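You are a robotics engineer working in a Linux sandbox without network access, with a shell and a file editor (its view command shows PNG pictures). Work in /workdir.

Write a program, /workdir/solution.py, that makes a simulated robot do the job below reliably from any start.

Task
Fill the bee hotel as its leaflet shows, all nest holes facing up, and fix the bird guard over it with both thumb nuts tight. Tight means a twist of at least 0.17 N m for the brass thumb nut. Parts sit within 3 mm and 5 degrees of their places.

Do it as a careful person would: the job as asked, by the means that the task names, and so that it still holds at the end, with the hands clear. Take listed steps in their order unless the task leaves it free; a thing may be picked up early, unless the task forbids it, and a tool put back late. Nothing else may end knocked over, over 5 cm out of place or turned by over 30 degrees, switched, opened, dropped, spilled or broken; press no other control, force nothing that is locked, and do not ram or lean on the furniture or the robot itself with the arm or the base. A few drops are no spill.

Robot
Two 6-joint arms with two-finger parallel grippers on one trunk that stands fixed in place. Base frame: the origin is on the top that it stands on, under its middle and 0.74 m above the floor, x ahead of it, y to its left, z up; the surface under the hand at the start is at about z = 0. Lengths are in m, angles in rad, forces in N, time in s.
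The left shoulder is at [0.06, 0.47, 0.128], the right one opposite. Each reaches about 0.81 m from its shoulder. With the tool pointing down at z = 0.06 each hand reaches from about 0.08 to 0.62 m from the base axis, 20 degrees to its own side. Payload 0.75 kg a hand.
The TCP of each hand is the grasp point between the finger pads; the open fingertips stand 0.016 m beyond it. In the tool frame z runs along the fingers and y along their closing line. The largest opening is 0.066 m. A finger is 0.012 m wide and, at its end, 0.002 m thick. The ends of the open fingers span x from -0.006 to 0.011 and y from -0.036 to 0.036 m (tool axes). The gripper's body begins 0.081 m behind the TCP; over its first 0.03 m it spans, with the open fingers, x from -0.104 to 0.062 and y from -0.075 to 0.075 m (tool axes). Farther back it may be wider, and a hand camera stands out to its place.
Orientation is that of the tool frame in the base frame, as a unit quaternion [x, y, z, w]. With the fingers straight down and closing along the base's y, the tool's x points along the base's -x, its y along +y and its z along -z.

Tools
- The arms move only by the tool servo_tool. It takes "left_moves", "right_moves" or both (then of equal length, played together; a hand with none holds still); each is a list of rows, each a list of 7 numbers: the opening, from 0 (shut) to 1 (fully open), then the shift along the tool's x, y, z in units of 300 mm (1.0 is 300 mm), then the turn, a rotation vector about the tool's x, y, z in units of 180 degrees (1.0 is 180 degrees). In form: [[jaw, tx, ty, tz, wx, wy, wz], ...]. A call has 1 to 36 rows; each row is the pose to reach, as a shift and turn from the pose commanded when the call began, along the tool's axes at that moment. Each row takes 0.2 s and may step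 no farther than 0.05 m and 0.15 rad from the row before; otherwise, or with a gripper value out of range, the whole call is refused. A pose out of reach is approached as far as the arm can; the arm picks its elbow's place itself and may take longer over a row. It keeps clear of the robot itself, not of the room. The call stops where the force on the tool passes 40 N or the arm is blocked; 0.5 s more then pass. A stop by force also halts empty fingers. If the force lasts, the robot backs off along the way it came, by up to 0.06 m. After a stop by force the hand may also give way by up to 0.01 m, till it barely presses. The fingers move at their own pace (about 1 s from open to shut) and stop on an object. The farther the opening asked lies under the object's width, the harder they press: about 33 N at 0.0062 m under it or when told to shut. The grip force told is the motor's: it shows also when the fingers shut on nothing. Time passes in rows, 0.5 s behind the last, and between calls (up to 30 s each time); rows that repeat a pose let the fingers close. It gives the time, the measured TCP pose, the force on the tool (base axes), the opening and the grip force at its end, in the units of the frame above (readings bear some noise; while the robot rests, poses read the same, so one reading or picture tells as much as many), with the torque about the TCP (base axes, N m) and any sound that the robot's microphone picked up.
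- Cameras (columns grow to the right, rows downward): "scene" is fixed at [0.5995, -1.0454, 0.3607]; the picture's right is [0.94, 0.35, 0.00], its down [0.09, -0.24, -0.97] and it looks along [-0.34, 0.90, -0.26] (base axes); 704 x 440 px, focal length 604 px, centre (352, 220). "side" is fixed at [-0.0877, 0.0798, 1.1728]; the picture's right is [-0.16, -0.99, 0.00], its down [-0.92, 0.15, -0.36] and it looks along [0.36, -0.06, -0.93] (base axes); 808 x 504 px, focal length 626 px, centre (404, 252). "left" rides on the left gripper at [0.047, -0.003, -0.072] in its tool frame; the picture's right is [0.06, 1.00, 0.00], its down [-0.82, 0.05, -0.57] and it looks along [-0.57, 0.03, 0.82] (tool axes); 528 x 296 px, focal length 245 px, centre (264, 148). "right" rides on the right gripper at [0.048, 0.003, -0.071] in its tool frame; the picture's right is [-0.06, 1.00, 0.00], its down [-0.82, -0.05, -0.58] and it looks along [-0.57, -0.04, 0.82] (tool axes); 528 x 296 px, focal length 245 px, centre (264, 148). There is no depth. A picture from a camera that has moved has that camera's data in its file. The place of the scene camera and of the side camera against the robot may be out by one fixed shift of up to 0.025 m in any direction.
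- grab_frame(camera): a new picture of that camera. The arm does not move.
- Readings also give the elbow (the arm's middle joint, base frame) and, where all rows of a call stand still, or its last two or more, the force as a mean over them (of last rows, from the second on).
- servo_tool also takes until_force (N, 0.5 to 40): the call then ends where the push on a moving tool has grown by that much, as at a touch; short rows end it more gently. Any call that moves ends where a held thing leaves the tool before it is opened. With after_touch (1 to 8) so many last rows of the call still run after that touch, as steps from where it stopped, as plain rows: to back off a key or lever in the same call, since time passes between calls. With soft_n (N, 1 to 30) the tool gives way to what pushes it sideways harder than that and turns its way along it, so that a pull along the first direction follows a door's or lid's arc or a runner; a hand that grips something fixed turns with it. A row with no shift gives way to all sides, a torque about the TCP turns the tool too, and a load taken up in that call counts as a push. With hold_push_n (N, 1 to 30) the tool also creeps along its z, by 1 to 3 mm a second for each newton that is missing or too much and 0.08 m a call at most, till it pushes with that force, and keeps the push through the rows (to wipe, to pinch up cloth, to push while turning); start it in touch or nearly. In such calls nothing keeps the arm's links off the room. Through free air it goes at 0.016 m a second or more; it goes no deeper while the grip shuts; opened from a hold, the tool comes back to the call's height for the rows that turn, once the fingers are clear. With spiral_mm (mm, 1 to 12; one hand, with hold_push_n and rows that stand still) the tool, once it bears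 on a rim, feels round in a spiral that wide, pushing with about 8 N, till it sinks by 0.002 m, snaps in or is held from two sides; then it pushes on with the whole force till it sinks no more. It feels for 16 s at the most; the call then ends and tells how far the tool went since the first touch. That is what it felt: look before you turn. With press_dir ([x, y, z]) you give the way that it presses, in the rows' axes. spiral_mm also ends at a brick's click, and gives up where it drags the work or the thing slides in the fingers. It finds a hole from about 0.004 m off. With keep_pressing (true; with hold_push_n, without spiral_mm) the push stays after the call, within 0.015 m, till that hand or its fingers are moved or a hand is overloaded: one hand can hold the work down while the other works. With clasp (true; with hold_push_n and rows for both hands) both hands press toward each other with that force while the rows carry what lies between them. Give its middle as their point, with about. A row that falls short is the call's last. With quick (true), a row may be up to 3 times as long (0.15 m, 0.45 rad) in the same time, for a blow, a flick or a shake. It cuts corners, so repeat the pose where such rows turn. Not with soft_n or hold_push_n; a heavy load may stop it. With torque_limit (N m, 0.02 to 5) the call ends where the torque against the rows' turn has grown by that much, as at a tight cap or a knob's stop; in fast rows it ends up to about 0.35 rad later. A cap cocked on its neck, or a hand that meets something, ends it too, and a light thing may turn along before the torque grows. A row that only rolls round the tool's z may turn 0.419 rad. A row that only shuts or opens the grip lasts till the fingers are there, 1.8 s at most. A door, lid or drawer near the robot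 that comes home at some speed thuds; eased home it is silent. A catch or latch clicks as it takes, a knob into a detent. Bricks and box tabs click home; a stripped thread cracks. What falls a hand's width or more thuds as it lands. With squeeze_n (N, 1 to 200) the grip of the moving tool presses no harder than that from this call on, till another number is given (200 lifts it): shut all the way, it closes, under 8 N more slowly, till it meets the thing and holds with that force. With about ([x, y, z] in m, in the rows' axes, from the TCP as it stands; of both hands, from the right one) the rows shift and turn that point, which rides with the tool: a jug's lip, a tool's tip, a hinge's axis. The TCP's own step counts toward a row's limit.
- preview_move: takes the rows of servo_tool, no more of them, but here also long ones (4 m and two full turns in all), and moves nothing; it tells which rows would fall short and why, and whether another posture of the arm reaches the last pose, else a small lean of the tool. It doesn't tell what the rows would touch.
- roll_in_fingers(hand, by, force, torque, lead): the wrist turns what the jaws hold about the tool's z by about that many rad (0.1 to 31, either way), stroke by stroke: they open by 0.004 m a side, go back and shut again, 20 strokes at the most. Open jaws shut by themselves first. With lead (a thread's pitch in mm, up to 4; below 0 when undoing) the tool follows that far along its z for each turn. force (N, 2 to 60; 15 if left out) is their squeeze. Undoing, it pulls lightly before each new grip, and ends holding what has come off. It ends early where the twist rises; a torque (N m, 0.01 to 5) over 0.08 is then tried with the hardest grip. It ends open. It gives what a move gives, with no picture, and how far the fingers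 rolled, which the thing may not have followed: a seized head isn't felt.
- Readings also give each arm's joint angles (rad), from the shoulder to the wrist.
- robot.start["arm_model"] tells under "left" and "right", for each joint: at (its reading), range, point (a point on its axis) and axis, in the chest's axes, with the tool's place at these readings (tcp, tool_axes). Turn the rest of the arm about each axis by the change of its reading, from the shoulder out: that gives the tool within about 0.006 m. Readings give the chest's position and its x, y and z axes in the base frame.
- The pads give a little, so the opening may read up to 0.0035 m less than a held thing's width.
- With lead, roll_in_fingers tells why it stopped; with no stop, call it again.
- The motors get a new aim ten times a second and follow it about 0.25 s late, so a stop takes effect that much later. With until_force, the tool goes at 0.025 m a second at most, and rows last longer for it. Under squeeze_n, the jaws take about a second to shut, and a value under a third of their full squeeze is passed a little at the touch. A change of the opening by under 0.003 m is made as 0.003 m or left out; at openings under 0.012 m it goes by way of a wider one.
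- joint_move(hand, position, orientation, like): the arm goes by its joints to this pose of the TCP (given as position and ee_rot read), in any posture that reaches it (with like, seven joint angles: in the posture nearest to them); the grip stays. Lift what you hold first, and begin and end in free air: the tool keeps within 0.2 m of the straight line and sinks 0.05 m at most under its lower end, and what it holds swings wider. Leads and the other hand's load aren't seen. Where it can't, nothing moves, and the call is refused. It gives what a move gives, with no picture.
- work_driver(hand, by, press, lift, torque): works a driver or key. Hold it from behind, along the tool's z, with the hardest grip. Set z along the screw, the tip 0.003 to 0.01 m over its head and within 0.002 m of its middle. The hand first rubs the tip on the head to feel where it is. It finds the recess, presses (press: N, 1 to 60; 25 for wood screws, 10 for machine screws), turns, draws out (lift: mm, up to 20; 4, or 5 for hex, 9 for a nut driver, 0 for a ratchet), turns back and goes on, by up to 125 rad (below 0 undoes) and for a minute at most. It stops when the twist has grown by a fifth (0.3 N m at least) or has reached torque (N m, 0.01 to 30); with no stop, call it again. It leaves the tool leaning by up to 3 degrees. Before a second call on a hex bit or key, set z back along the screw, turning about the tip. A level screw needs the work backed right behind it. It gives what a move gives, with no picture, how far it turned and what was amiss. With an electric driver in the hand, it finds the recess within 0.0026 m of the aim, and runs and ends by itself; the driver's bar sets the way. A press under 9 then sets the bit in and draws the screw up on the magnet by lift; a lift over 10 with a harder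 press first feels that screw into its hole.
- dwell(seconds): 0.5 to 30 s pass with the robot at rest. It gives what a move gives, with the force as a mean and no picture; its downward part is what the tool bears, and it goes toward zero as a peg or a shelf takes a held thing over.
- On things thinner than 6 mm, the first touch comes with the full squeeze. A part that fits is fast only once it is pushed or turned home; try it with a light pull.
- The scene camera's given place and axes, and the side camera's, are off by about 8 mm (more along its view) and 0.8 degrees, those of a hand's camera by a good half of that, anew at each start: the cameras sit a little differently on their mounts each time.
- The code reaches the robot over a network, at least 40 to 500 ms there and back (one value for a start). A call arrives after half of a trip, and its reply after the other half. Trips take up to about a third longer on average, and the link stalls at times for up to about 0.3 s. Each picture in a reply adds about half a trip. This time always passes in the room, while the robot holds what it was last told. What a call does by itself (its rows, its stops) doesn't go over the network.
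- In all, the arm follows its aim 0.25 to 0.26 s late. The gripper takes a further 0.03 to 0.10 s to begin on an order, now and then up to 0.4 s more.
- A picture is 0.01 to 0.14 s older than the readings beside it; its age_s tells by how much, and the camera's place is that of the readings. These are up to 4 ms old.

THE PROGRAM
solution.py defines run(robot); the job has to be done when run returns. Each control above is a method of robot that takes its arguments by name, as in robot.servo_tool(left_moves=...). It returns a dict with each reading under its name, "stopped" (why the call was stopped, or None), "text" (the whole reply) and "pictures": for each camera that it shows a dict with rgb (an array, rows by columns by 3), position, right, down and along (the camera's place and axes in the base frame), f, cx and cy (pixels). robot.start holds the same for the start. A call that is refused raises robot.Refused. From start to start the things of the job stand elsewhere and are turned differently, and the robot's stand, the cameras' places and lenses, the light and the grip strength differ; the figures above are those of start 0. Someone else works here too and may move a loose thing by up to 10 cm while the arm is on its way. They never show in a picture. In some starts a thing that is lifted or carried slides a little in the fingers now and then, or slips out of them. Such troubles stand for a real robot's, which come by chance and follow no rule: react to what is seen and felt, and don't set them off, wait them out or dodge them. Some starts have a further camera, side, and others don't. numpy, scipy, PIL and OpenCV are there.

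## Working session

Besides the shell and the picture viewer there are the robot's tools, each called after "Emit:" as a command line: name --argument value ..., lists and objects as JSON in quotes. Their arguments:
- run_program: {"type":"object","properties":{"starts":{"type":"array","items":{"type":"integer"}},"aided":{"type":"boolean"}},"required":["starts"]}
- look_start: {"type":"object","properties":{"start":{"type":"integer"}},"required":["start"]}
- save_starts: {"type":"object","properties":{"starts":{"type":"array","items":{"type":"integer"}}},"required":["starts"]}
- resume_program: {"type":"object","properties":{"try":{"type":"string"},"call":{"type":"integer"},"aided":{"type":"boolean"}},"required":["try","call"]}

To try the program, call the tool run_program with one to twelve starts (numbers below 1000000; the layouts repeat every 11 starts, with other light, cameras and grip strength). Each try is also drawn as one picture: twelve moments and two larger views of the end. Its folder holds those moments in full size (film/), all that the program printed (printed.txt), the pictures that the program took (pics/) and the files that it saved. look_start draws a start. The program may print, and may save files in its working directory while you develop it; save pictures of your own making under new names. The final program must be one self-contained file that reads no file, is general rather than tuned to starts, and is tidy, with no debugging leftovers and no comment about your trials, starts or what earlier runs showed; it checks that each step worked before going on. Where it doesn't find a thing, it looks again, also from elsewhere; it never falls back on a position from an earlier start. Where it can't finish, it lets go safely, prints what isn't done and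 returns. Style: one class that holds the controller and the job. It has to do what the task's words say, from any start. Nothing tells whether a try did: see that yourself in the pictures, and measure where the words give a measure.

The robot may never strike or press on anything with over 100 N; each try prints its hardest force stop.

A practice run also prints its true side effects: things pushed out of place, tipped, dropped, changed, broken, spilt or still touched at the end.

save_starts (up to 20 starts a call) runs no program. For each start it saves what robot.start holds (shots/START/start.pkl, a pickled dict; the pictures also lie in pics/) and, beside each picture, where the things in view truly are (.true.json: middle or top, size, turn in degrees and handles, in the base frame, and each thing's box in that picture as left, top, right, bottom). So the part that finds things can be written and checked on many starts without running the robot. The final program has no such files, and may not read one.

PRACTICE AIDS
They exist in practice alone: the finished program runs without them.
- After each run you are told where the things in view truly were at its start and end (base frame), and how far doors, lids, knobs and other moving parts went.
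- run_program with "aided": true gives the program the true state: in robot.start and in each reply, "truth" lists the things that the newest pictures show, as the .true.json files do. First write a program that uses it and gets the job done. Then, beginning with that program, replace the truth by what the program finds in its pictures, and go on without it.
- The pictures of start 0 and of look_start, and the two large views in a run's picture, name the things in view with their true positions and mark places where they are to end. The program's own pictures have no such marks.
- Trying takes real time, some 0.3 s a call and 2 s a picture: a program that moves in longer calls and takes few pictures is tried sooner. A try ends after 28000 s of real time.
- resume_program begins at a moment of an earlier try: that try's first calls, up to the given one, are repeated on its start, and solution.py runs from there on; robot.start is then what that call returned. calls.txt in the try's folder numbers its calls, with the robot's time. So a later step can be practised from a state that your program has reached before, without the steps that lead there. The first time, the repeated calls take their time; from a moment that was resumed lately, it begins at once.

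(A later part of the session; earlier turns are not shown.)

```bash
cd /workdir && cat src/d_find.py src/d_hull.py
```

```text
# ---------------------------------------------------------------- calibration

def mask_fingers(view, camera):
    free = np.ones(view.free.shape, np.uint8)
    for hull in finger_hulls(view.gap):
        pixels = project(view, carry(inv(camera), hull))
        cv2.fillConvexPoly(free, cv2.convexHull(pixels.round().astype(np.int32)), 0)
    view.free, view.fields = cv2.erode(free, np.ones((5, 5), np.uint8)).astype(np.float32), {}


def sighting(fit, floor, **facts):
    """A fit together with the weights of its six errors."""
    cov = np.linalg.inv(fit.info + 1e-3 * np.eye(6)) + floor
    return Rec(pose=fit.pose, root=np.linalg.cholesky(np.linalg.inv(cov)).T, **facts)


def sight_fingers(arm, views):
    """Finds the tool in the camera's axes from the mean of several pictures, in which the room is blurred away."""
    view = Rec(**vars(views[0]))
    view.smooth = np.mean([each.smooth for each in views], 0)
    view.free, view.fields = np.ones_like(view.free), {}
    prior = inv(arm.told_camera)
    lever = adjoint(arm.told_camera)
    fit = fit_pose(view, finger_shape(view.gap), prior, lever @ spread(4, 4, 4, 0.4, 0.4, 0.4) @ lever.T, tries=6)
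    return sighting(fit, spread(0.2, 0.1, 0.3, 0.2, 0.2, 0.2), side=arm.side, read=None, match=fit.match)


def arm_errors(arm, state):
    """The state holds the case's x, y and yaw, then for each arm its joint offsets, its camera's place and its foot's."""
    own = state[3:].reshape(2, 17)[int(arm.side == 'right')]
    foot = frame(arm.shoulder) @ nudge(np.r_[own[12:], 0]) @ frame(-arm.shoulder)
    return own[:6], arm.told_camera @ nudge(own[6:12]), foot


def case_in_view(arms, state, side, read):
    arm = arms[side == 'right']
    offsets, camera, foot = arm_errors(arm, state)
    if read is None:
        return inv(camera)
    return inv(foot @ forward(arm, read + offsets) @ camera) @ flat(*state[:3])


def solve_calibration(arms, state, sightings):
    """The state that best explains the sightings, and its covariance."""
    centre = np.r_[state[:3], np.zeros(34)]
    own = np.r_[np.array([1.5, 0.6, 0.6, 2.8, 2.2, 2.2]) * DEG, [4 * MM] * 3, [0.4 * DEG] * 3, 6 * MM, 6 * MM, 2 * MM, [0.25 * DEG] * 2]
    width = np.r_[0.1, 0.1, 0.3, own, own]

    def errors(x):
        parts = [seen.root @ step_of(inv(seen.pose) @ case_in_view(arms, x, seen.side, seen.read)) for seen in sightings]
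        return np.concatenate([part / (1 + part @ part / 25) ** 0.25 for part in parts] + [(x - centre) / width])

    result = least_squares(errors, state, x_scale=width, method='lm', ftol=1e-4)
    return result.x, np.linalg.inv(result.jac.T @ result.jac)


def expect_case(arms, state, cov, view):
    pose = case_in_view(arms, state, view.side, view.read)
    rates = np.array([step_of(inv(pose) @ case_in_view(arms, state + step, view.side, view.read)) / 1e-5
                      for step in 1e-5 * np.eye(len(state))]).T
    return pose, rates @ cov @ rates.T + spread(1, 1, 1, 0.3, 0.3, 0.3)


# ---------------------------------------------------------------- finding things in level slices of the room

def make_grid(low, high, pitch):
    return Rec(origin=np.array(low, float), pitch=pitch, size=tuple(int(n) for n in np.ceil(np.subtract(high, low) / pitch)))


def level_slice(view, height, grid):
    """What a picture shows of the level plane at this height, and how well it shows each place."""
    back = inv(view.camera)
    lens = np.array([[view.f, 0, view.centre[0]], [0, view.f, view.centre[1]], [0, 0, 1]])
    warp = lens @ np.c_[back[:3, :2] * grid.pitch, carry(back, np.r_[grid.origin, height])]
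    flags = cv2.INTER_LINEAR | cv2.WARP_INVERSE_MAP
    image = cv2.warpPerspective(view.rgb, warp, grid.size, flags=flags, borderMode=cv2.BORDER_REPLICATE)
    x, y = np.arange(grid.size[0], dtype=np.float32)[None], np.arange(grid.size[1], dtype=np.float32)[:, None]
    ahead = warp[2, 0] * x + warp[2, 1] * y + warp[2, 2] > 0.02
    free = cv2.erode(((cv2.warpPerspective(view.free, warp, grid.size, flags=flags) > 0.99) & ahead).astype(np.uint8), None)
    eye = view.camera[:3, 3] - np.r_[grid.origin, height]
    upright = eye[2] ** 2 / ((x * grid.pitch - eye[0]) ** 2 + (y * grid.pitch - eye[1]) ** 2 + eye[2] ** 2)
    return image, (free * upright ** 2 * (upright > 0.25)).astype(np.float32)


def slice_edges(image):
    image = cv2.GaussianBlur(image, (0, 0), 0.6)
    gx, gy = cv2.Sobel(image, cv2.CV_32F, 1, 0) / 8, cv2.Sobel(image, cv2.CV_32F, 0, 1) / 8
    xx, yy, xy = (np.einsum('ijk,ijk->ij', a, b) for a, b in ((gx, gx), (gy, gy), (gx, gy)))
    return np.dstack([xx - yy, 2 * xy]) / (xx + yy + 10 ** 2)[..., None]


def match_outline(field, grid, kind, yaws, count):
    """The likeliest level poses of a kind of thing, judged by its edges at one height."""
    points, tangents = carry(kind.rest, kind.model.points), kind.model.tangents @ kind.rest[:3, :3].T
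    level = (np.abs(points[:, 2] - kind.level) < 0.7 * MM) & (np.abs(tangents[:, 2]) < 0.1)
    points, tangents, weight = points[level], tangents[level], kind.model.pitch[level] / kind.model.pitch[level].sum()
    half = int(np.hypot(*points[:, :2].T).max() / grid.pitch) + 2
    channels = cv2.split(field)
    best, best_yaw = np.full(field.shape[:2], -1.0, np.float32), np.zeros(field.shape[:2])
    for yaw in yaws:
        cells = (carry(flat(0, 0, yaw), points) / grid.pitch + half).round().astype(int)
        angle = 2 * (np.arctan2(tangents[:, 1], tangents[:, 0]) + yaw)
        score = 0
        for channel, part in zip(channels, (np.cos(angle), np.sin(angle))):
            kernel = np.zeros((2 * half + 1,) * 2, np.float32)
            np.add.at(kernel, (cells[:, 1], cells[:, 0]), -part * weight)
            score = score + cv2.filter2D(channel, -1, kernel, borderType=cv2.BORDER_CONSTANT)
        best_yaw[score > best] = yaw
        best = np.maximum(best, score)
    rows, columns = np.nonzero(best == cv2.dilate(best, np.ones((9, 9), np.uint8)))
    order = np.argsort(-best[rows, columns])[:count]
    return [Rec(score=best[r, c], pose=flat(*(grid.origin + grid.pitch * np.array([c, r])), best_yaw[r, c]) @ kind.rest)
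            for r, c in zip(rows[order], columns[order])]


def first_sight_of_case(views):
    """A rough pose of the case, and the views in the order of how well they show it."""
    grid = make_grid((0, -0.35), (0.7, 0.45), 0.005)
    guesses = []
    for view in views:
        image, weight = level_slice(view, RIM * MM, grid)
        field = cv2.GaussianBlur(slice_edges(image) * (weight > 0.1)[..., None], (0, 0), 0.8)
        guesses.append(match_outline(field, grid, KINDS['case'], np.arange(0, 180, 6) * DEG, 1)[0])
        guesses[-1].view = view

    def agree(a, b):
        step = step_of(inv(a.pose) @ b.pose)
        return np.linalg.norm(step[:2]) < 0.07 and abs(wrap(step[5], np.pi)) < 15 * DEG

    lead = max(guesses, key=lambda a: a.score ** 3 + sum(b.score ** 3 for b in guesses if agree(a, b)))
    guesses.sort(key=lambda guess: -guess.score - agree(guess, lead))
    ways = []
    for yaw in (yaw_of(lead.pose), yaw_of(lead.pose) + np.pi):
        merit = 0
        for guess in guesses[:4]:
            pose = flat(*guess.pose[:2, 3], yaw + wrap(yaw_of(guess.pose) - yaw, np.pi))
            fit = fit_pose(guess.view, CASE, inv(guess.view.camera) @ pose, spread(6, 6, 10, 3, 3, 3), tries=3)
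            merit += (fit.match - 0.4) * fit.count
        ways.append((merit, yaw))
    return np.r_[lead.pose[:2, 3], max(ways)[1]], [guess.view for guess in guesses]


def calibrate(arms, state, sightings, views):
    """Takes in the views of the case one by one, so that each narrows the search in the next."""
    state, cov = solve_calibration(arms, state, sightings)
    for view in views + views:
        if any(seen.read is view.read for seen in sightings):
            continue
        pose, doubt = expect_case(arms, state, cov, view)
        if len(seen_edges(view, CASE, pose).index) < 90:
            continue
        if not any(seen.read is not None for seen in sightings):
            doubt = spread(20, 20, 12, 3, 3, 4)
        fit = fit_pose(view, CASE, pose, doubt, tries=2 if doubt[0, 0] < (4 * MM) ** 2 else 8)
        if fit.match > 0.62 and fit.count > 80:
            sightings.append(sighting(fit, spread(0.3, 0.3, 0.3, 0.08, 0.08, 0.08), side=view.side, read=view.read))
            state, cov = solve_calibration(arms, state, sightings)
    for arm in arms:
        arm.offsets, arm.camera, arm.foot = arm_errors(arm, state)
    return state, cov


def merged_slice(views, height, grid):
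    """The mean colours and edges of several pictures at one height. Only what lies at that height stays sharp."""
    colours, edges, total = 0, 0, np.full(grid.size[::-1], 1e-3, np.float32)
    for view in views:
        image, weight = level_slice(view, height, grid)
        weight = weight ** 1.5
        colours, edges, total = colours + image * weight[..., None], edges + slice_edges(image) * weight[..., None], total + weight
    return colours / total[..., None], edges / total[..., None]


def in_own_axes(pose, cov):
    """A covariance in the room's axes, put into the axes of a thing."""
    turn = adjoint(frame(axes=pose[:3, :3].T))
    return turn @ cov @ turn.T


def seen_from(view, things):
    return [(thing.model, inv(view.camera) @ thing.pose) for thing in things]


def settle_pose(views, model, pose, others=(), most=5):
    """Moves a level pose onto the edges in the views that show it best. Gives it with the share of edges matched."""
    def shown(view):
        return len(seen_edges(view, model, inv(view.camera) @ pose, seen_from(view, others)).index)

    views = sorted(views, key=lambda view: np.linalg.norm(view.camera[:3, 3] - pose[:3, 3]))[:3 * most]
    views = sorted(views, key=shown)[-most:]
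    for doubt, reaches in ((spread(2, 2, 0.7, 0.3, 0.3, 3), (3, 2, 1.5)), (spread(1, 1, 1, 0.3, 0.3, 1), (2, 1.5))):
        priors = [inv(view.camera) @ pose for view in views]
        fits = [refine_pose(view, model, prior, prior, in_own_axes(pose, doubt), seen_from(view, others), reaches)
                for view, prior in zip(views, priors)]
        weights = np.array([fit.match ** 2 * fit.count for fit in fits]) + 1e-6
        pose = kept_level(pose, np.average([step_of(inv(prior) @ fit.pose) for prior, fit in zip(priors, fits)], 0, weights))
    return pose, sum(fit.match * fit.count for fit in fits) / (sum(fit.count for fit in fits) + 8)


def levelled(pose, height=0.0):
    return flat(pose[0, 3], pose[1, 3], yaw_of(pose), height)


def kept_level(pose, step):
    """The pose after that part of a step, given in its own axes, which slides and turns it on the table."""
    shift, turn = step.reshape(2, 3) @ pose[:3, :3].T
    return frame(pose[:3, 3] + shift * (1 - UP), rot(turn * UP) @ pose[:3, :3])


def tint(colours, grid, thing):
    """The hue in degrees and the saturation of a thing's top."""
    points = carry(thing.pose, thing.model.points)
    points = points[np.abs(points[:, 2] - thing.kind.level) < MM, :2]
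    points = np.concatenate([points.mean(0) + (points - points.mean(0)) * share for share in (0.55, 0.7, 0.85)])
    colour = np.median(sample(colours, (points - grid.origin) / grid.pitch), 0)
    return cv2.cvtColor(colour[None, None] / 255, cv2.COLOR_RGB2HSV)[0, 0, :2]


def overlap(thing, other):
    """Whether the two would have to stand in the same place."""
    def inside(a, b):
        corners = carry(a.pose, np.concatenate(a.model.hulls))
        points = (corners.mean(0) + (corners - corners.mean(0)) * np.array([0, 0.4, 0.7])[:, None, None]).reshape(-1, 3)
        points[:, 2] = 0.25 * MM
        return clearance(solids([b]), np.c_[points, np.zeros(len(points))]) < 0
    return inside(thing, other) or inside(other, thing)


def find_leaflet(views):
    """The leaflet stands behind the work and faces the robot."""
    kind, grid = KINDS['leaflet'], make_grid((0.35, -0.6), (0.7, 0.75), 0.004)
    guesses = match_outline(merged_slice(views, kind.level, grid)[1], grid, kind, np.arange(-25, 25, 1.2) * DEG, 5)
    fits = [settle_pose(views, kind.model, guess.pose) + (guess.score,) for guess in guesses]
    pose, match, _ = max(fits, key=lambda fit: fit[1] + 0.5 * fit[2])
    return [make_thing('leaflet', pose)] * bool(match > 0.55)


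def find_things(views, wanted, known, low=(0.02, -0.66), high=(0.76, 0.62)):
    """Seeks the wanted things, given by their names, on the table between low and high."""
    slices, guesses = {}, []
    for name in set(wanted):
        kind = KINDS[name]
        grid = make_grid(low, high, 0.00125 if kind.radius < 0.04 else 0.002)
        if (kind.level, grid.pitch) not in slices:
            slices[kind.level, grid.pitch] = merged_slice(views, kind.level, grid)
        colours, field = slices[kind.level, grid.pitch]
        yaws = np.arange(0, 2 * np.pi / kind.folds, 1.8 * grid.pitch / kind.radius)
        tried = 0
        for guess in match_outline(field, grid, kind, yaws, 40):
            thing = make_thing(name, guess.pose)
            if tried < 3 + wanted.count(name) and not any(overlap(thing, other) for other in known):
                tried += 1
                thing.pose, thing.match = settle_pose(views, kind.model, guess.pose, known)
                thing.score, thing.tint = guess.score, tint(colours, grid, thing)
                guesses.append(thing)
    found, wanted = [], list(wanted)
    for thing in sorted(guesses, key=lambda guess: -guess.match - 0.5 * guess.score):
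        if thing.name in wanted and not any(overlap(thing, other) for other in found):
            found.append(thing)
            wanted.remove(thing.name)
    return found, guesses


# ---------------------------------------------------------------- finding what has fallen

def covered(view, things):
    """The pixels that these things take up, with a margin."""
    mask = np.zeros(view.free.shape, np.uint8)
    for thing in things:
        for hull in thing.model.hulls:
            points = carry(inv(view.camera) @ thing.pose, hull)
            if points[:, 2].max() > 0.03 and np.ptp(hull[:, 0]) < 1:
                cv2.fillConvexPoly(mask, cv2.convexHull(project(view, np.maximum(points, [-9, -9, 0.02])).round().astype(np.int32)), 1)
    return cv2.dilate(mask, np.ones((5, 5), np.uint8)) > 0


def table_points(view):
    """Where each pixel's ray meets the table's plane."""
    pixels = np.dstack(np.meshgrid(np.arange(view.size[0]), np.arange(view.size[1])))
    rays = np.dstack([(pixels - view.centre) / view.f, np.ones(view.free.shape)]) @ view.camera[:3, :3].T
    return view.camera[:2, 3] + rays[..., :2] * view.camera[2, 3] / np.maximum(-rays[..., 2:], 0.05)


def silhouettes(views, things):
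    """For each picture a map: -1 where it shows bare table, 1 where something unknown hides the table, else 0."""
    maps, grounds, votes = [], [], np.zeros((2, 150, 200))
    for view in views:
        ground = table_points(view)
        clear = (view.free > 0) & ~covered(view, things) & (np.linalg.norm(ground - view.camera[:2, 3], axis=2) < 0.7)
        colour = np.log(cv2.GaussianBlur(view.rgb, (0, 0), 1.0) + 6)
        hue = colour[..., ::2] - colour[..., 1:2]
        sure = clear & (np.abs(ground - (0.35, 0)) < (0.3, 0.6)).all(2)
        change = np.linalg.norm(hue - np.median(hue[sure], 0), axis=2) if sure.sum() > 2000 else None
        bare = clear & False if change is None else change < np.clip(3.5 * np.median(change[sure]), 0.08, 0.16)
        cells = np.clip((ground + (0.4, 1.0)) / 0.01, 0, (149, 199)).astype(int)
        for vote, shown in zip(votes, (clear & bare, clear & ~bare)):
            vote[cells[shown, 0], cells[shown, 1]] += 1
        maps.append(clear * (change is not None) * np.where(bare, -1, 1))
        grounds.append(cells)
    count, labels, stats, _ = cv2.connectedComponentsWithStats(cv2.morphologyEx((votes[0] > votes[1]).astype(np.uint8), cv2.MORPH_OPEN, None))
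    table = np.zeros(labels.shape, np.uint8)
    wide = np.isin(labels, 1 + np.flatnonzero(stats[1:, 4] > 0.15 * stats[1:, 4].max(initial=0)))
    if wide.any():
        cv2.fillConvexPoly(table, cv2.convexHull(cv2.findNonZero(wide.astype(np.uint8))), 1)
    table = cv2.erode(table, None)
    return [np.pad((each * table[cells[..., 0], cells[..., 1]])[1:-1, 1:-1], 1).astype(np.float32) for each, cells in zip(maps, grounds)]


def refine_in_views(views, model, pose, things, reaches=(4, 3, 2, 1.5, 1.5), apart=2.0):
    """Moves a pose in the room onto the edges of several pictures at once."""
    near = [thing for thing in things if np.linalg.norm(thing.pose[:2, 3] - pose[:2, 3]) < 0.22]
    shots = [(view, inv(view.camera), seen_from(view, near)) for view in views]

    def terms_at(pose, reach):
        return np.concatenate([edge_terms(view, model, back @ pose, others, reach, apart) for view, back, others in shots])

    return refine(terms_at, pose, pose, spread(6, 6, 6, 8, 8, 8), reaches)


def right_way_round(views, kind, pose, things):
    """Fits a pose and those with the thing turned end for end. Gives the one whose fine edges match best."""
    ways = [pose @ frame(kind.middle, rot(turn)) @ frame(-kind.middle) for turn in np.pi * np.diag([1, 1, 0])]
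    fits = [refine_in_views(views, kind.model, way, things) for way in ways]
    print([round(evidence(refine_in_views(views, kind.model, fit.pose, things, (1.5,), 0))) for fit in fits], end=' ')  #D
    return max(fits, key=lambda fit: evidence(refine_in_views(views, kind.model, fit.pose, things, (1.5,), 0)))


def strange_edges(view, things):
    """The picture's edge field without the edges of these things."""
    mask = np.zeros(view.free.shape, np.uint8)
    for thing in things:
        pixels = seen_edges(view, thing.model, inv(view.camera) @ thing.pose, spacing=1.5, apart=0).pixels.round().astype(int)
        mask[pixels[:, 1], pixels[:, 0]] = 1
    mask[[0, -1]] = mask[:, [0, -1]] = 1
    return edge_field(view, 0) * (1 - cv2.dilate(mask, np.ones((3, 3), np.uint8)))[..., None]


def aspects(kind, count=160, samples=28):
    """For many directions from a thing's middle, some samples of the edges that are seen from there."""
    height, turn = 1 - (2 * np.arange(count) + 1) / count, np.arange(count) * np.pi * (3 - np.sqrt(5))
    directions = np.c_[np.sqrt(1 - height ** 2)[:, None] * np.c_[np.cos(turn), np.sin(turn)], height]
    view = Rec(f=245, centre=np.array([200, 200]), size=np.array([400, 400]), free=np.ones((400, 400)))
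    tables = []
    for direction in directions:
        across = np.cross(direction, UP) / np.linalg.norm(direction[:2])
        pose = inv(frame(kind.middle + 0.27 * direction, np.c_[across, np.cross(-direction, across), -direction]))
        points, tangents, _ = contour(kind.model, pose)
        index = seen_edges(view, kind.model, pose, spacing=2, apart=0).index
        index = index[np.linspace(0, len(index) - 1, samples).astype(int)]
        tables.append(np.r_[points[index], points[index] + tangents[index] * MM] - kind.middle)
    return directions.astype(np.float32), np.float32(tables)


def rate_cloud(views, layers, aspect, axes, middles):
    """How well each pose of a cloud fits the edges and silhouettes that are stacked in each view's layers."""
    directions, tables = aspect
    total = 0
    for view, layer in zip(views, layers):
        back = inv(view.camera)
        turns, places = np.float32(back[:3, :3] @ axes), np.float32(carry(back, middles))[:, None]
        points = tables[np.argmin((places @ turns)[:, 0] @ directions.T, 1)] @ turns.transpose(0, 2, 1)
        pixels, ahead = np.split(project(view, points + places), 2, 1)
        run, found = ahead - pixels, sample(layer, pixels)
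        along = found[..., 0] * (run[..., 1] ** 2 - run[..., 0] ** 2) - 2 * found[..., 1] * run[..., 0] * run[..., 1]
        inner = sample(layer, 0.7 * pixels + 0.3 * project(view, places))[..., 2]
        outer = sample(layer, 1.6 * pixels - 0.6 * project(view, places))[..., 2]
        filled = np.minimum(inner, 0.3 * inner) - 0.2 * np.maximum(outer, 0)
        total = total + (along / ((run ** 2).sum(2) + 0.01) + filled).mean(1)
    return total / len(views)


def strange_places(views, maps, centre, span):
    """The points of the room where the pictures agree that something unknown is."""
    ticks = np.arange(-span, span, 0.006)
    points = np.stack(np.meshgrid(centre[0] + ticks, centre[1] + ticks, [0.005, 0.012, 0.024, 0.04, 0.06]), -1).reshape(len(ticks), -1, 3)
    votes = np.array([sample(each, project(view, carry(inv(view.camera), points))) for view, each in zip(views, maps)])
    points = points[np.minimum(votes, 3 * votes).sum(0) > 2.5]
    return points[np.unique(points[:, :2].round(2), axis=0, return_index=True)[1]]


def scatter(kind, places, things, count, rng):
    """A cloud of poses at these places, half of them as a thing may rest on a level top, each let down onto what is there."""
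    tops = np.zeros((600, 600), np.float32)
    hulls = [carry(thing.pose, hull) for thing in things for hull in thing.model.hulls]
    for hull in sorted(hulls, key=lambda hull: hull[:, 2].max()):
        cv2.fillConvexPoly(tops, cv2.convexHull(np.int32((hull[:, :2] + (0.5, 0.9)) / 0.003)), hull[:, 2].max())
    axes = Rotation.random(count, random_state=rng).as_matrix()
    rests = np.array([rest[:3, :3] for rest in kind.rests])[rng.integers(len(kind.rests), size=count // 2)]
    axes[::2] = Rotation.from_rotvec(rng.uniform(0, 2 * np.pi, (count // 2, 1)) * UP).as_matrix() @ rests
    middles = places[rng.integers(len(places), size=count)] * (1 - UP) + rng.normal(size=(count, 3)) * 0.004 * (1 - UP)
    corners = np.concatenate(kind.model.hulls) - kind.middle
    corners = corners[rng.permutation(len(corners))[:40]]
    points = np.r_[corners, corners * 0.5] @ axes.transpose(0, 2, 1) + middles[:, None]
    middles[:, 2] = (sample(cv2.erode(tops, None), (points[..., :2] + (0.5, 0.9)) / 0.003) - points[..., 2]).max(1)
    return axes, middles


def leaders(axes, middles, score, count, apart):
    """The indices of the best poses of a cloud, no more than a few from one place and posture."""
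    cells = np.c_[middles / apart, 1.5 * np.abs(axes[:, :, 2])].round()
    order = np.argsort(-score)[:30 * count]
    return order[np.sort(np.unique(cells[order], axis=0, return_index=True)[1])[:count]]


def find_fallen(views, kind, things, fixtures, centre, span):
    """Seeks a thing that may lie any way up and on anything. Gives the best fit."""
    rng, aspect = np.random.default_rng(0), aspects(kind)
    maps = silhouettes(views, things + [fixtures])
    fields = [strange_edges(view, things) for view in views]
    around = np.r_[centre, 0] + rng.normal(size=(3000, 3)) * 0.05
    strange = strange_places(views, maps, centre, span)
    places = np.r_[around, strange[rng.integers(len(strange), size=3000)]] if len(strange) else around
    axes, middles = scatter(kind, places, things, 30000, rng)
    size = np.linalg.norm(np.concatenate(kind.model.hulls) - kind.middle, axis=1).max()
    for blur, kept in ((4, 400), (3.5, 300), (3, 200), (2.5, 150), (2, 100), (1.5, 60), (1.2, 30), (1, 8)):
        layers = []
        for field, each in zip(fields, maps):
            field = cv2.GaussianBlur(field, (0, 0), blur) * blur
            layers.append(np.dstack([field / (0.7 + np.linalg.norm(field, axis=2, keepdims=True)), cv2.GaussianBlur(each, (0, 0), blur / 2)]))
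        score = rate_cloud(views, layers, aspect, axes, middles)
        best = leaders(axes, middles, score, kept, 0.008)
        index = np.repeat(best, 8000 // kept if blur > 1 else 1)
        jitter = rng.normal(size=(len(index), 6)) * 0.9 * MM * blur * (np.diff(index, prepend=-1) == 0)[:, None]
        axes, middles = Rotation.from_rotvec(jitter[:, 3:] * 1.5 / size).as_matrix() @ axes[index], middles[index] + jitter[:, :3]
    fits = [refine_in_views(views, kind.model, frame(middle, turn) @ frame(-kind.middle), things) for turn, middle in zip(axes, middles)]
    return right_way_round(views, kind, max(fits, key=evidence).pose, things)
```

```bash
cd /workdir && sed -n 1,310p src/e_job.py
```

```text
# ---------------------------------------------------------------- the job

# Where each hand looks from: degrees toward the other arm, radius, spin and lean.
SURVEY = {
    'left': [(0, 0.2, 0, -12), (35, 0.2, 0, -12), (70, 0.2, 0, -12), (72, 0.32, 0, 0), (45, 0.32, 0, 0), (18, 0.32, 0, 0),
             (-8, 0.32, 0, 0), (30, 0.42, 0, 0), (48, 0.44, 0, 0), (64, 0.44, 0, 0), (78, 0.44, 0, 0), (68, 0.54, 150, 22),
             (54, 0.54, 150, 22)],
    'right': [(-25, 0.2, 0, -12), (8, 0.2, 0, -12), (40, 0.2, 0, -12), (72, 0.2, 0, -12), (75, 0.32, 0, 0), (48, 0.32, 0, 0),
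              (20, 0.32, 0, 0), (-10, 0.32, 0, 0), (-8, 0.44, 0, 0), (14, 0.44, 0, 0), (36, 0.44, 0, 0), (58, 0.44, 0, 0),
              (78, 0.44, 0, 0), (66, 0.55, 165, 25), (46, 0.55, 165, 25), (26, 0.55, 165, 25), (6, 0.55, 165, 25)]}
RUN_UP = np.array([6, 15, 12, 11, 12, 15]) * 1e-3
# Where a part is tried, in units of its slack, when it doesn't go in at once.
SEARCH = [(0, 0)] * 3 + circle(6, 0.9) + [(0, 0)] + circle(8, 1.8, phase=0.4)
# The twist on a nut in N m: what is aimed at, and the least that counts as tight.
FULL_TWIST, LEAST_TWIST = 0.28, 0.19
# The opening for a regrip of a nut, and how far its pads may slant when the tool has to lean.
NUT_GAP, SKEW = 0.037, 5 * DEG


class BeeHotel:
    def __init__(self, robot):
        self.robot = robot
        self.arms = [make_arm(side, robot.start) for side in ('left', 'right')]
        self.fixtures = Rec(model=fixtures_shape(self.arms), pose=np.eye(4))
        self.things = []
        self.case = None
        self.note(robot.start)

    # ------------------------------------------------------------ moving

    def note(self, reply):
        for arm in self.arms:
            pose = forward(arm, np.array(reply[arm.side + '_joint angles'])[REAL_JOINTS] * arm.signs)
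            arm.read = inverse(arm, frame(reply[arm.side + '_position'], pose[:3, :3]))
            arm.gap = reply[arm.side + '_finger_gap']
        return reply

    def tool(self, arm):
        return tool_at(arm, arm.read + arm.offsets)

    def anchor(self, arm):
        """Makes the commanded pose known again. The hand must be in free air."""
        joints = arm.goal - arm.offsets
        aim = forward(arm, joints + lag(arm, arm.goal, arm.drag))
        self.note(self.robot.joint_move(
            hand=arm.side, position=aim[:3, 3].tolist(), orientation=Rotation.from_matrix(aim[:3, :3]).as_quat().tolist(),
            like=np.insert(joints * arm.signs, 2, 0).tolist()))
        arm.aim, arm.anchored, arm.trim = aim, True, np.zeros(6)

    def play(self, arm, path, **options):
        """Leads the arm through these true joint angles, one row each, allowing for sag and friction."""
        aims = []
        for joints in path:
            arm.drag = np.clip(arm.drag + (joints - arm.goal) / 0.002, -1, 1)
            arm.goal = joints
            aim = forward(arm, joints - arm.offsets + lag(arm, joints, arm.drag) + arm.trim)
            before = aims[-1] if aims else arm.aim
            step = step_of(inv(before) @ aim)
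            count = int(max(np.linalg.norm(step[:3]) / 0.049, np.linalg.norm(step[3:]) / 0.148)) + 1
            aims += [before @ nudge(step * (i + 1) / count) for i in range(count)]
        while aims:
            steps = np.array([step_of(inv(arm.aim) @ aim) for aim in aims[:36]])
            count = int(np.argmax(np.r_[np.linalg.norm(steps[:, 3:], axis=1) > 1.5, True]))
            rows = np.c_[np.full(count, arm.jaw), steps[:count] / ROW_UNITS].tolist()
            reply = self.note(self.robot.servo_tool(**{arm.side + '_moves': rows}, **options))
            arm.aim, aims = aims[count - 1], aims[count:]
            if 'out of reach' in reply['text']:
                reply = dict(reply, stopped=reply['stopped'] or 'the pose is out of reach')
            if reply['stopped']:
                self.say('STOPPED', reply['stopped'])  #D
                self.lose_track(arm)
            if arm.held and arm.gap < arm.held.kind.width - 7 * MM:
                thing, arm.held = arm.held, None
                thing.pose, thing.lost = self.tool(arm) @ arm.hold, True
                raise RuntimeError('the %s slipped out of the fingers' % thing.name)
            if reply['stopped']:
                break
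        return reply

    def lose_track(self, arm):
        """After a call that gave way or was cut short, the commanded pose is only known roughly."""
        arm.goal, arm.drag, arm.trim, arm.anchored = arm.read + arm.offsets, np.zeros(6), np.zeros(6), False
        arm.aim = forward(arm, arm.read + lag(arm, arm.goal, arm.drag))

    def swing(self, arm, pose):
        self.play(arm, eased(arm.goal, joint_line(arm, arm.goal, joints_for(arm, pose)), 2))

    def glide(self, arm, pose, step=0.012):
        """Moves the tool along a straight line."""
        start = tool_at(arm, arm.goal)
        way = step_of(inv(start) @ pose)
        count = int(max(np.linalg.norm(way[:3]), 0.15 * np.linalg.norm(way[3:])) / step) + 1
        return self.play(arm, eased(arm.goal, [joints_for(arm, start @ nudge(way * (i + 1) / count)) for i in range(count)]))

    def known(self, *spared):
        """The things whose places are known."""
        def placed(thing):
            return not thing.lost and (not thing.host or placed(thing.host))
        return [thing for thing in self.things if placed(thing) and not any(thing is each for each in spared)]

    def obstacles(self, *spared):
        return solids(self.known(*spared) + [self.fixtures])

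    def travel(self, arm, pose):
        """Goes up, across and down to a pose, once the other arm is out of the way."""
        other = self.arms[arm is self.arms[0]]
        if other.goal[0] * other.mirror > 0:
            self.park(other)
        load = moved(arm.hold, arm.held.kind.balls) if arm.held else None
        path = route(arm, tool_at(arm, arm.goal), pose, self.obstacles(arm.held), arm.gap, load)
        if path is None:
            raise RuntimeError('no clear way for the %s arm' % arm.side)
        arm.trim = np.zeros(6)
        stopped = self.play(arm, eased(arm.goal, path, 2))['stopped']
        if stopped:
            raise RuntimeError('the %s arm was stopped: %s' % (arm.side, stopped))
        if not arm.anchored:
            self.anchor(arm)

    def park(self, arm):
        pose = polar(arm, -10 * DEG, 0.24, 0.27)
        self.play(arm, route(arm, tool_at(arm, arm.goal), pose, self.obstacles(), arm.gap))

    def set_jaw(self, arm, gap, **options):
        arm.jaw = min(gap / FULL_GAP, 1.0)
        return self.note(self.robot.servo_tool(**{arm.side + '_moves': [[arm.jaw] + [0.0] * 6]}, **options))

    def run_up(self, arm, target):
        """Comes down to these joint angles in one and the same way each time, so that the miss repeats."""
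        way = joints_for(arm, lifted(tool_at(arm, target), 0.011)) - target
        way = np.maximum(np.abs(way), RUN_UP) * np.where(np.abs(way) > RUN_UP / 2, np.sign(way), [1, -1, 1, -1, 1, 1])
        self.play(arm, [target + way * share for share in (1, 1, 0.8, 0.6, 0.4, 0.2, 0, 0)])
        return target - arm.read - arm.offsets

    def approach(self, arm, pose, points, tolerance, tries):
        """Repeats the run-up, trimming the command, until these points of the tool stand right."""
        target = joints_for(arm, pose)
        fresh = not arm.trim.any()
        if fresh:
            arm.trim = joints_for(arm, lifted(pose, 3 * MM)) - target
        for attempt in range(tries):
            error = self.run_up(arm, target)
            miss = carry(self.tool(arm), points) - carry(pose, points)
            self.say('  run-up', 'err', error * 1000, 'miss', miss.mean(0) * 1000, np.abs(miss[:, :2]).max() * 1000, quiet=True)  #D
            if np.linalg.norm(miss[:, :2], axis=1).max() < tolerance * (1 + attempt / 10) and abs(miss[:, 2].mean()) < 1.8 * MM:
                break
            arm.trim = arm.trim + error * max(1 / (attempt + 3 - 1.7 * fresh), 0.2) * (attempt < tries - 1)
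        self.say('  approached', attempt + 1, miss.mean(0) * 1000, np.abs(miss[:, :2]).max() * 1000)  #D

    def dip(self, arm, depth):
        """Lowers the tool by the shoulder alone, so that the other joints stay where friction holds them."""
        turn = np.eye(6)[1] * depth / np.linalg.norm(self.tool(arm)[:2, 3] - arm.shoulder[:2])
        self.play(arm, [arm.goal + turn * share for share in (0.5, 1, 1)])

    def turn_wrist(self, arm, spin, **options):
        """Turns the last joint alone to this angle. Gives the reply with the twist that opposes the tool."""
        turns = np.linspace(arm.goal[5], spin, int(abs(spin - arm.goal[5]) / 0.14) + 2)[1:]
        arm.drag[:5] = 0
        reply = self.play(arm, [np.r_[arm.goal[:5], turn] for turn in turns], **options)
        return dict(reply, twist=-forward(arm, arm.read)[:3, 2] @ reply[arm.side + '_ft_torque'])

    # ------------------------------------------------------------ looking

    def look(self, arm):
        for _ in range(3):
            before = forward(arm, arm.read)
            view = open_view(self.robot.grab_frame(camera=arm.side)['pictures'][arm.side])
            arm.read = inverse(arm, view.told @ inv(arm.told_camera))
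            self.say('  look', step_of(inv(before) @ forward(arm, arm.read)) * 1000, quiet=True)  #D
            if np.linalg.norm(forward(arm, arm.read)[:3, 3] - before[:3, 3]) < 1.2 * MM:
                break
        view.side, view.read, view.gap = arm.side, arm.read, arm.gap
        self.locate(view)
        self.keep(view)  #D
        return view

    def locate(self, view):
        arm = self.arms[view.side == 'right']
        view.camera = tool_at(arm, view.read + arm.offsets) @ arm.camera
        mask_fingers(view, arm.camera)

    def survey(self):
        """Looks the table over, calibrates the arms on the case and finds everything."""
        views, sightings = [], []
        for arm in self.arms:
            self.anchor(arm)
            self.swing(arm, polar(arm, -10 * DEG, 0.24, 0.29))
        for arm in self.arms:
            for inward, radius, spin, lean in SURVEY[arm.side]:
                self.swing(arm, polar(arm, inward * DEG, radius, 0.29 + 0.03 * (lean > 0), spin * DEG, lean * DEG))
                views.append(self.look(arm))
            self.swing(arm, polar(arm, -10 * DEG, 0.24, 0.29))
            sightings.append(sight_fingers(arm, [view for view in views if view.side == arm.side]))
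            arm.camera = inv(sightings[-1].pose)
        for view in views:
            self.locate(view)
        place, best_first = first_sight_of_case(views)
        state = calibrate(self.arms, np.r_[place, np.zeros(34)], sightings, best_first)[0]
        self.say('calibrated', [sum(s.side == a.side for s in sightings) for a in self.arms], state[:3], np.array([np.linalg.norm(s.root @ step_of(inv(s.pose) @ case_in_view(self.arms, state, s.side, s.read))) for s in sightings]).round(1))  #D
        for arm in self.arms:
            arm.goal = arm.goal + arm.offsets
        for view in views:
            self.locate(view)
        self.case = make_thing('case', flat(*state[:3]))
        self.things = [self.case] + find_leaflet(views)
        wanted = [name for name, kind in KINDS.items() if name not in ('case', 'leaflet', 'tube') for _ in range(kind.count)]
        self.things += find_things(views, wanted, self.things)[0]
        self.say('found', ' '.join('%s:%.2f' % (t.name[:4], getattr(t, 'match', 0)) for t in self.things))  #D
        rack = self.loose('rack')[0]
        for x in (-63, -21, 21, 63):
            self.things.append(make_thing('tube', rack.pose))
            self.put(self.things[-1], rack, seat(x, 0, 0, 5))

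    def loose(self, name):
        return [thing for thing in self.things if thing.name == name and not thing.done]

    def put(self, thing, host, seat):
        thing.host, thing.seat = host, seat
        self.shift(thing, host.pose @ seat)

    def shift(self, thing, pose):
        """Notes a new pose for a thing and for all that sits in it."""
        thing.pose = pose
        for other in self.things:
            if other.host is thing:
                self.shift(other, pose @ other.seat)

    def around(self, view, thing):
        return seen_from(view, [other for other in self.known(thing)
                                if np.linalg.norm(other.pose[:2, 3] - thing.pose[:2, 3]) < 0.25])

    def sight(self, view, thing, doubt, tries=1, pose=None):
        """Fits a thing in a picture, starting from its known pose with a covariance in the room's axes."""
        pose = thing.pose if pose is None else pose
        fit = fit_pose(view, thing.model, inv(view.camera) @ pose, in_own_axes(pose, doubt), self.around(view, thing), tries)
        fit.pose = view.camera @ fit.pose
        self.say('  sight', thing.name, 'match %.2f n %d' % (fit.match, fit.count), step_of(inv(pose) @ fit.pose) * [1e3, 1e3, 1e3, 57.3, 57.3, 57.3])  #D
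        return fit

    def sight_held(self, arm, view):
        """Finds how the held thing sits in the fingers, where it may have slid or swung."""
        thing = arm.held
        thing.pose = self.tool(arm) @ arm.hold
        lever = adjoint(inv(arm.hold) @ frame(thing.kind.pad))
        others, spin = self.around(view, thing), 2 if thing.kind.facings > 4 else 0.5
        near, far = (fit_pose(view, thing.model, inv(arm.camera) @ arm.hold, lever @ doubt @ lever.T, others, tries)
                     for doubt, tries in ((spread(1, 0.4, 1, 0.6, 2, spin), 1), (spread(3.5, 0.4, 7, 0.6, 7, spin), 4)))
        fit = far if evidence(far) > evidence(near) + 4 + 0.02 * near.count else near
        self.say('  held', 'match %.2f/%.2f n %d' % (near.match, far.match, fit.count), step_of(inv(arm.hold) @ arm.camera @ fit.pose) * [1e3, 1e3, 1e3, 57.3, 57.3, 57.3], 'gap', arm.gap * 1000)  #D
        if fit.match > 0.45:
            arm.hold = arm.camera @ fit.pose
        thing.pose = self.tool(arm) @ arm.hold
        return fit

    def sight_host(self, view, host):
        """Finds afresh what a part goes into, and first what that sits in."""
        if host.host:
            self.sight_host(view, host.host)
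            fit = self.sight(view, host, spread(0.8, 0.8, 0.6, 0.4, 0.4, 1.2))
            if fit.match > 0.5:
                self.put(host, host.host, inv(host.host.pose) @ fit.pose)
            return
        fit = self.sight(view, host, spread(2, 2, 1, 0.3, 0.3, 0.7), pose=levelled(host.pose))
        if fit.count > 60 and fit.match < 0.45:
            host.lost = True
            raise RuntimeError('the %s is not where it was' % host.name)
        if fit.count > 60:
            self.shift(host, fit.pose)

    def look_from(self, options):
        """Takes a picture from the cheapest of these lookouts to which there is a way."""
        for _, arm, pose in sorted(options, key=lambda option: option[0])[:12]:
            if route(arm, tool_at(arm, arm.goal), pose, self.obstacles(arm.held), arm.gap):
                self.travel(arm, pose)
                return self.look(arm)
        return None

    def look_at(self, point, distance, arms=None, spin=0.0):
        return self.look_from([option for arm in arms or self.free_arms() for option in lookouts(arm, point, distance, spin)])

    def look_round(self, point):
        """Takes slanting pictures of a point from all sides that the arms can reach."""
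        sides = [[option for arm in self.free_arms() for option in lookouts(arm, point, 0.26, None, [facing], 24 * DEG)]
                 for facing in np.arange(0, 360, 45) * DEG]
        sides = [sorted(options, key=lambda option: option[0]) for options in sides if options]
        sides.sort(key=lambda options: (options[0][1].side, joints_for(*options[0][1:])[5]))
        return [view for view in map(self.look_from, sides) if view]

    def free_arms(self):
        """The arms that hold nothing, with their fingers opened out of the camera's way."""
        arms = [arm for arm in self.arms if not arm.held]
        for arm in arms:
            if arm.jaw < 0.3:
                self.set_jaw(arm, FULL_GAP)
        return arms

    def sight_again(self, thing, pose):
        """Takes two new pictures of a place. Gives the thing's pose if both show it there, or else None."""
        fits = []
        for spin in (-1.2, 1.2):
            view = self.look_at(carry(pose, UP * thing.kind.level), 0.2, spin=spin)
            if view:
                fits.append(self.sight(view, thing, spread(2.5, 2.5, 3, 1.5, 1.5, 3), 3, pose))
        if not fits or min(fit.match for fit in fits) < 0.5:
            return None
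        return pose @ nudge(np.mean([step_of(inv(pose) @ fit.pose) for fit in fits], 0))

    def seek(self, thing):
```

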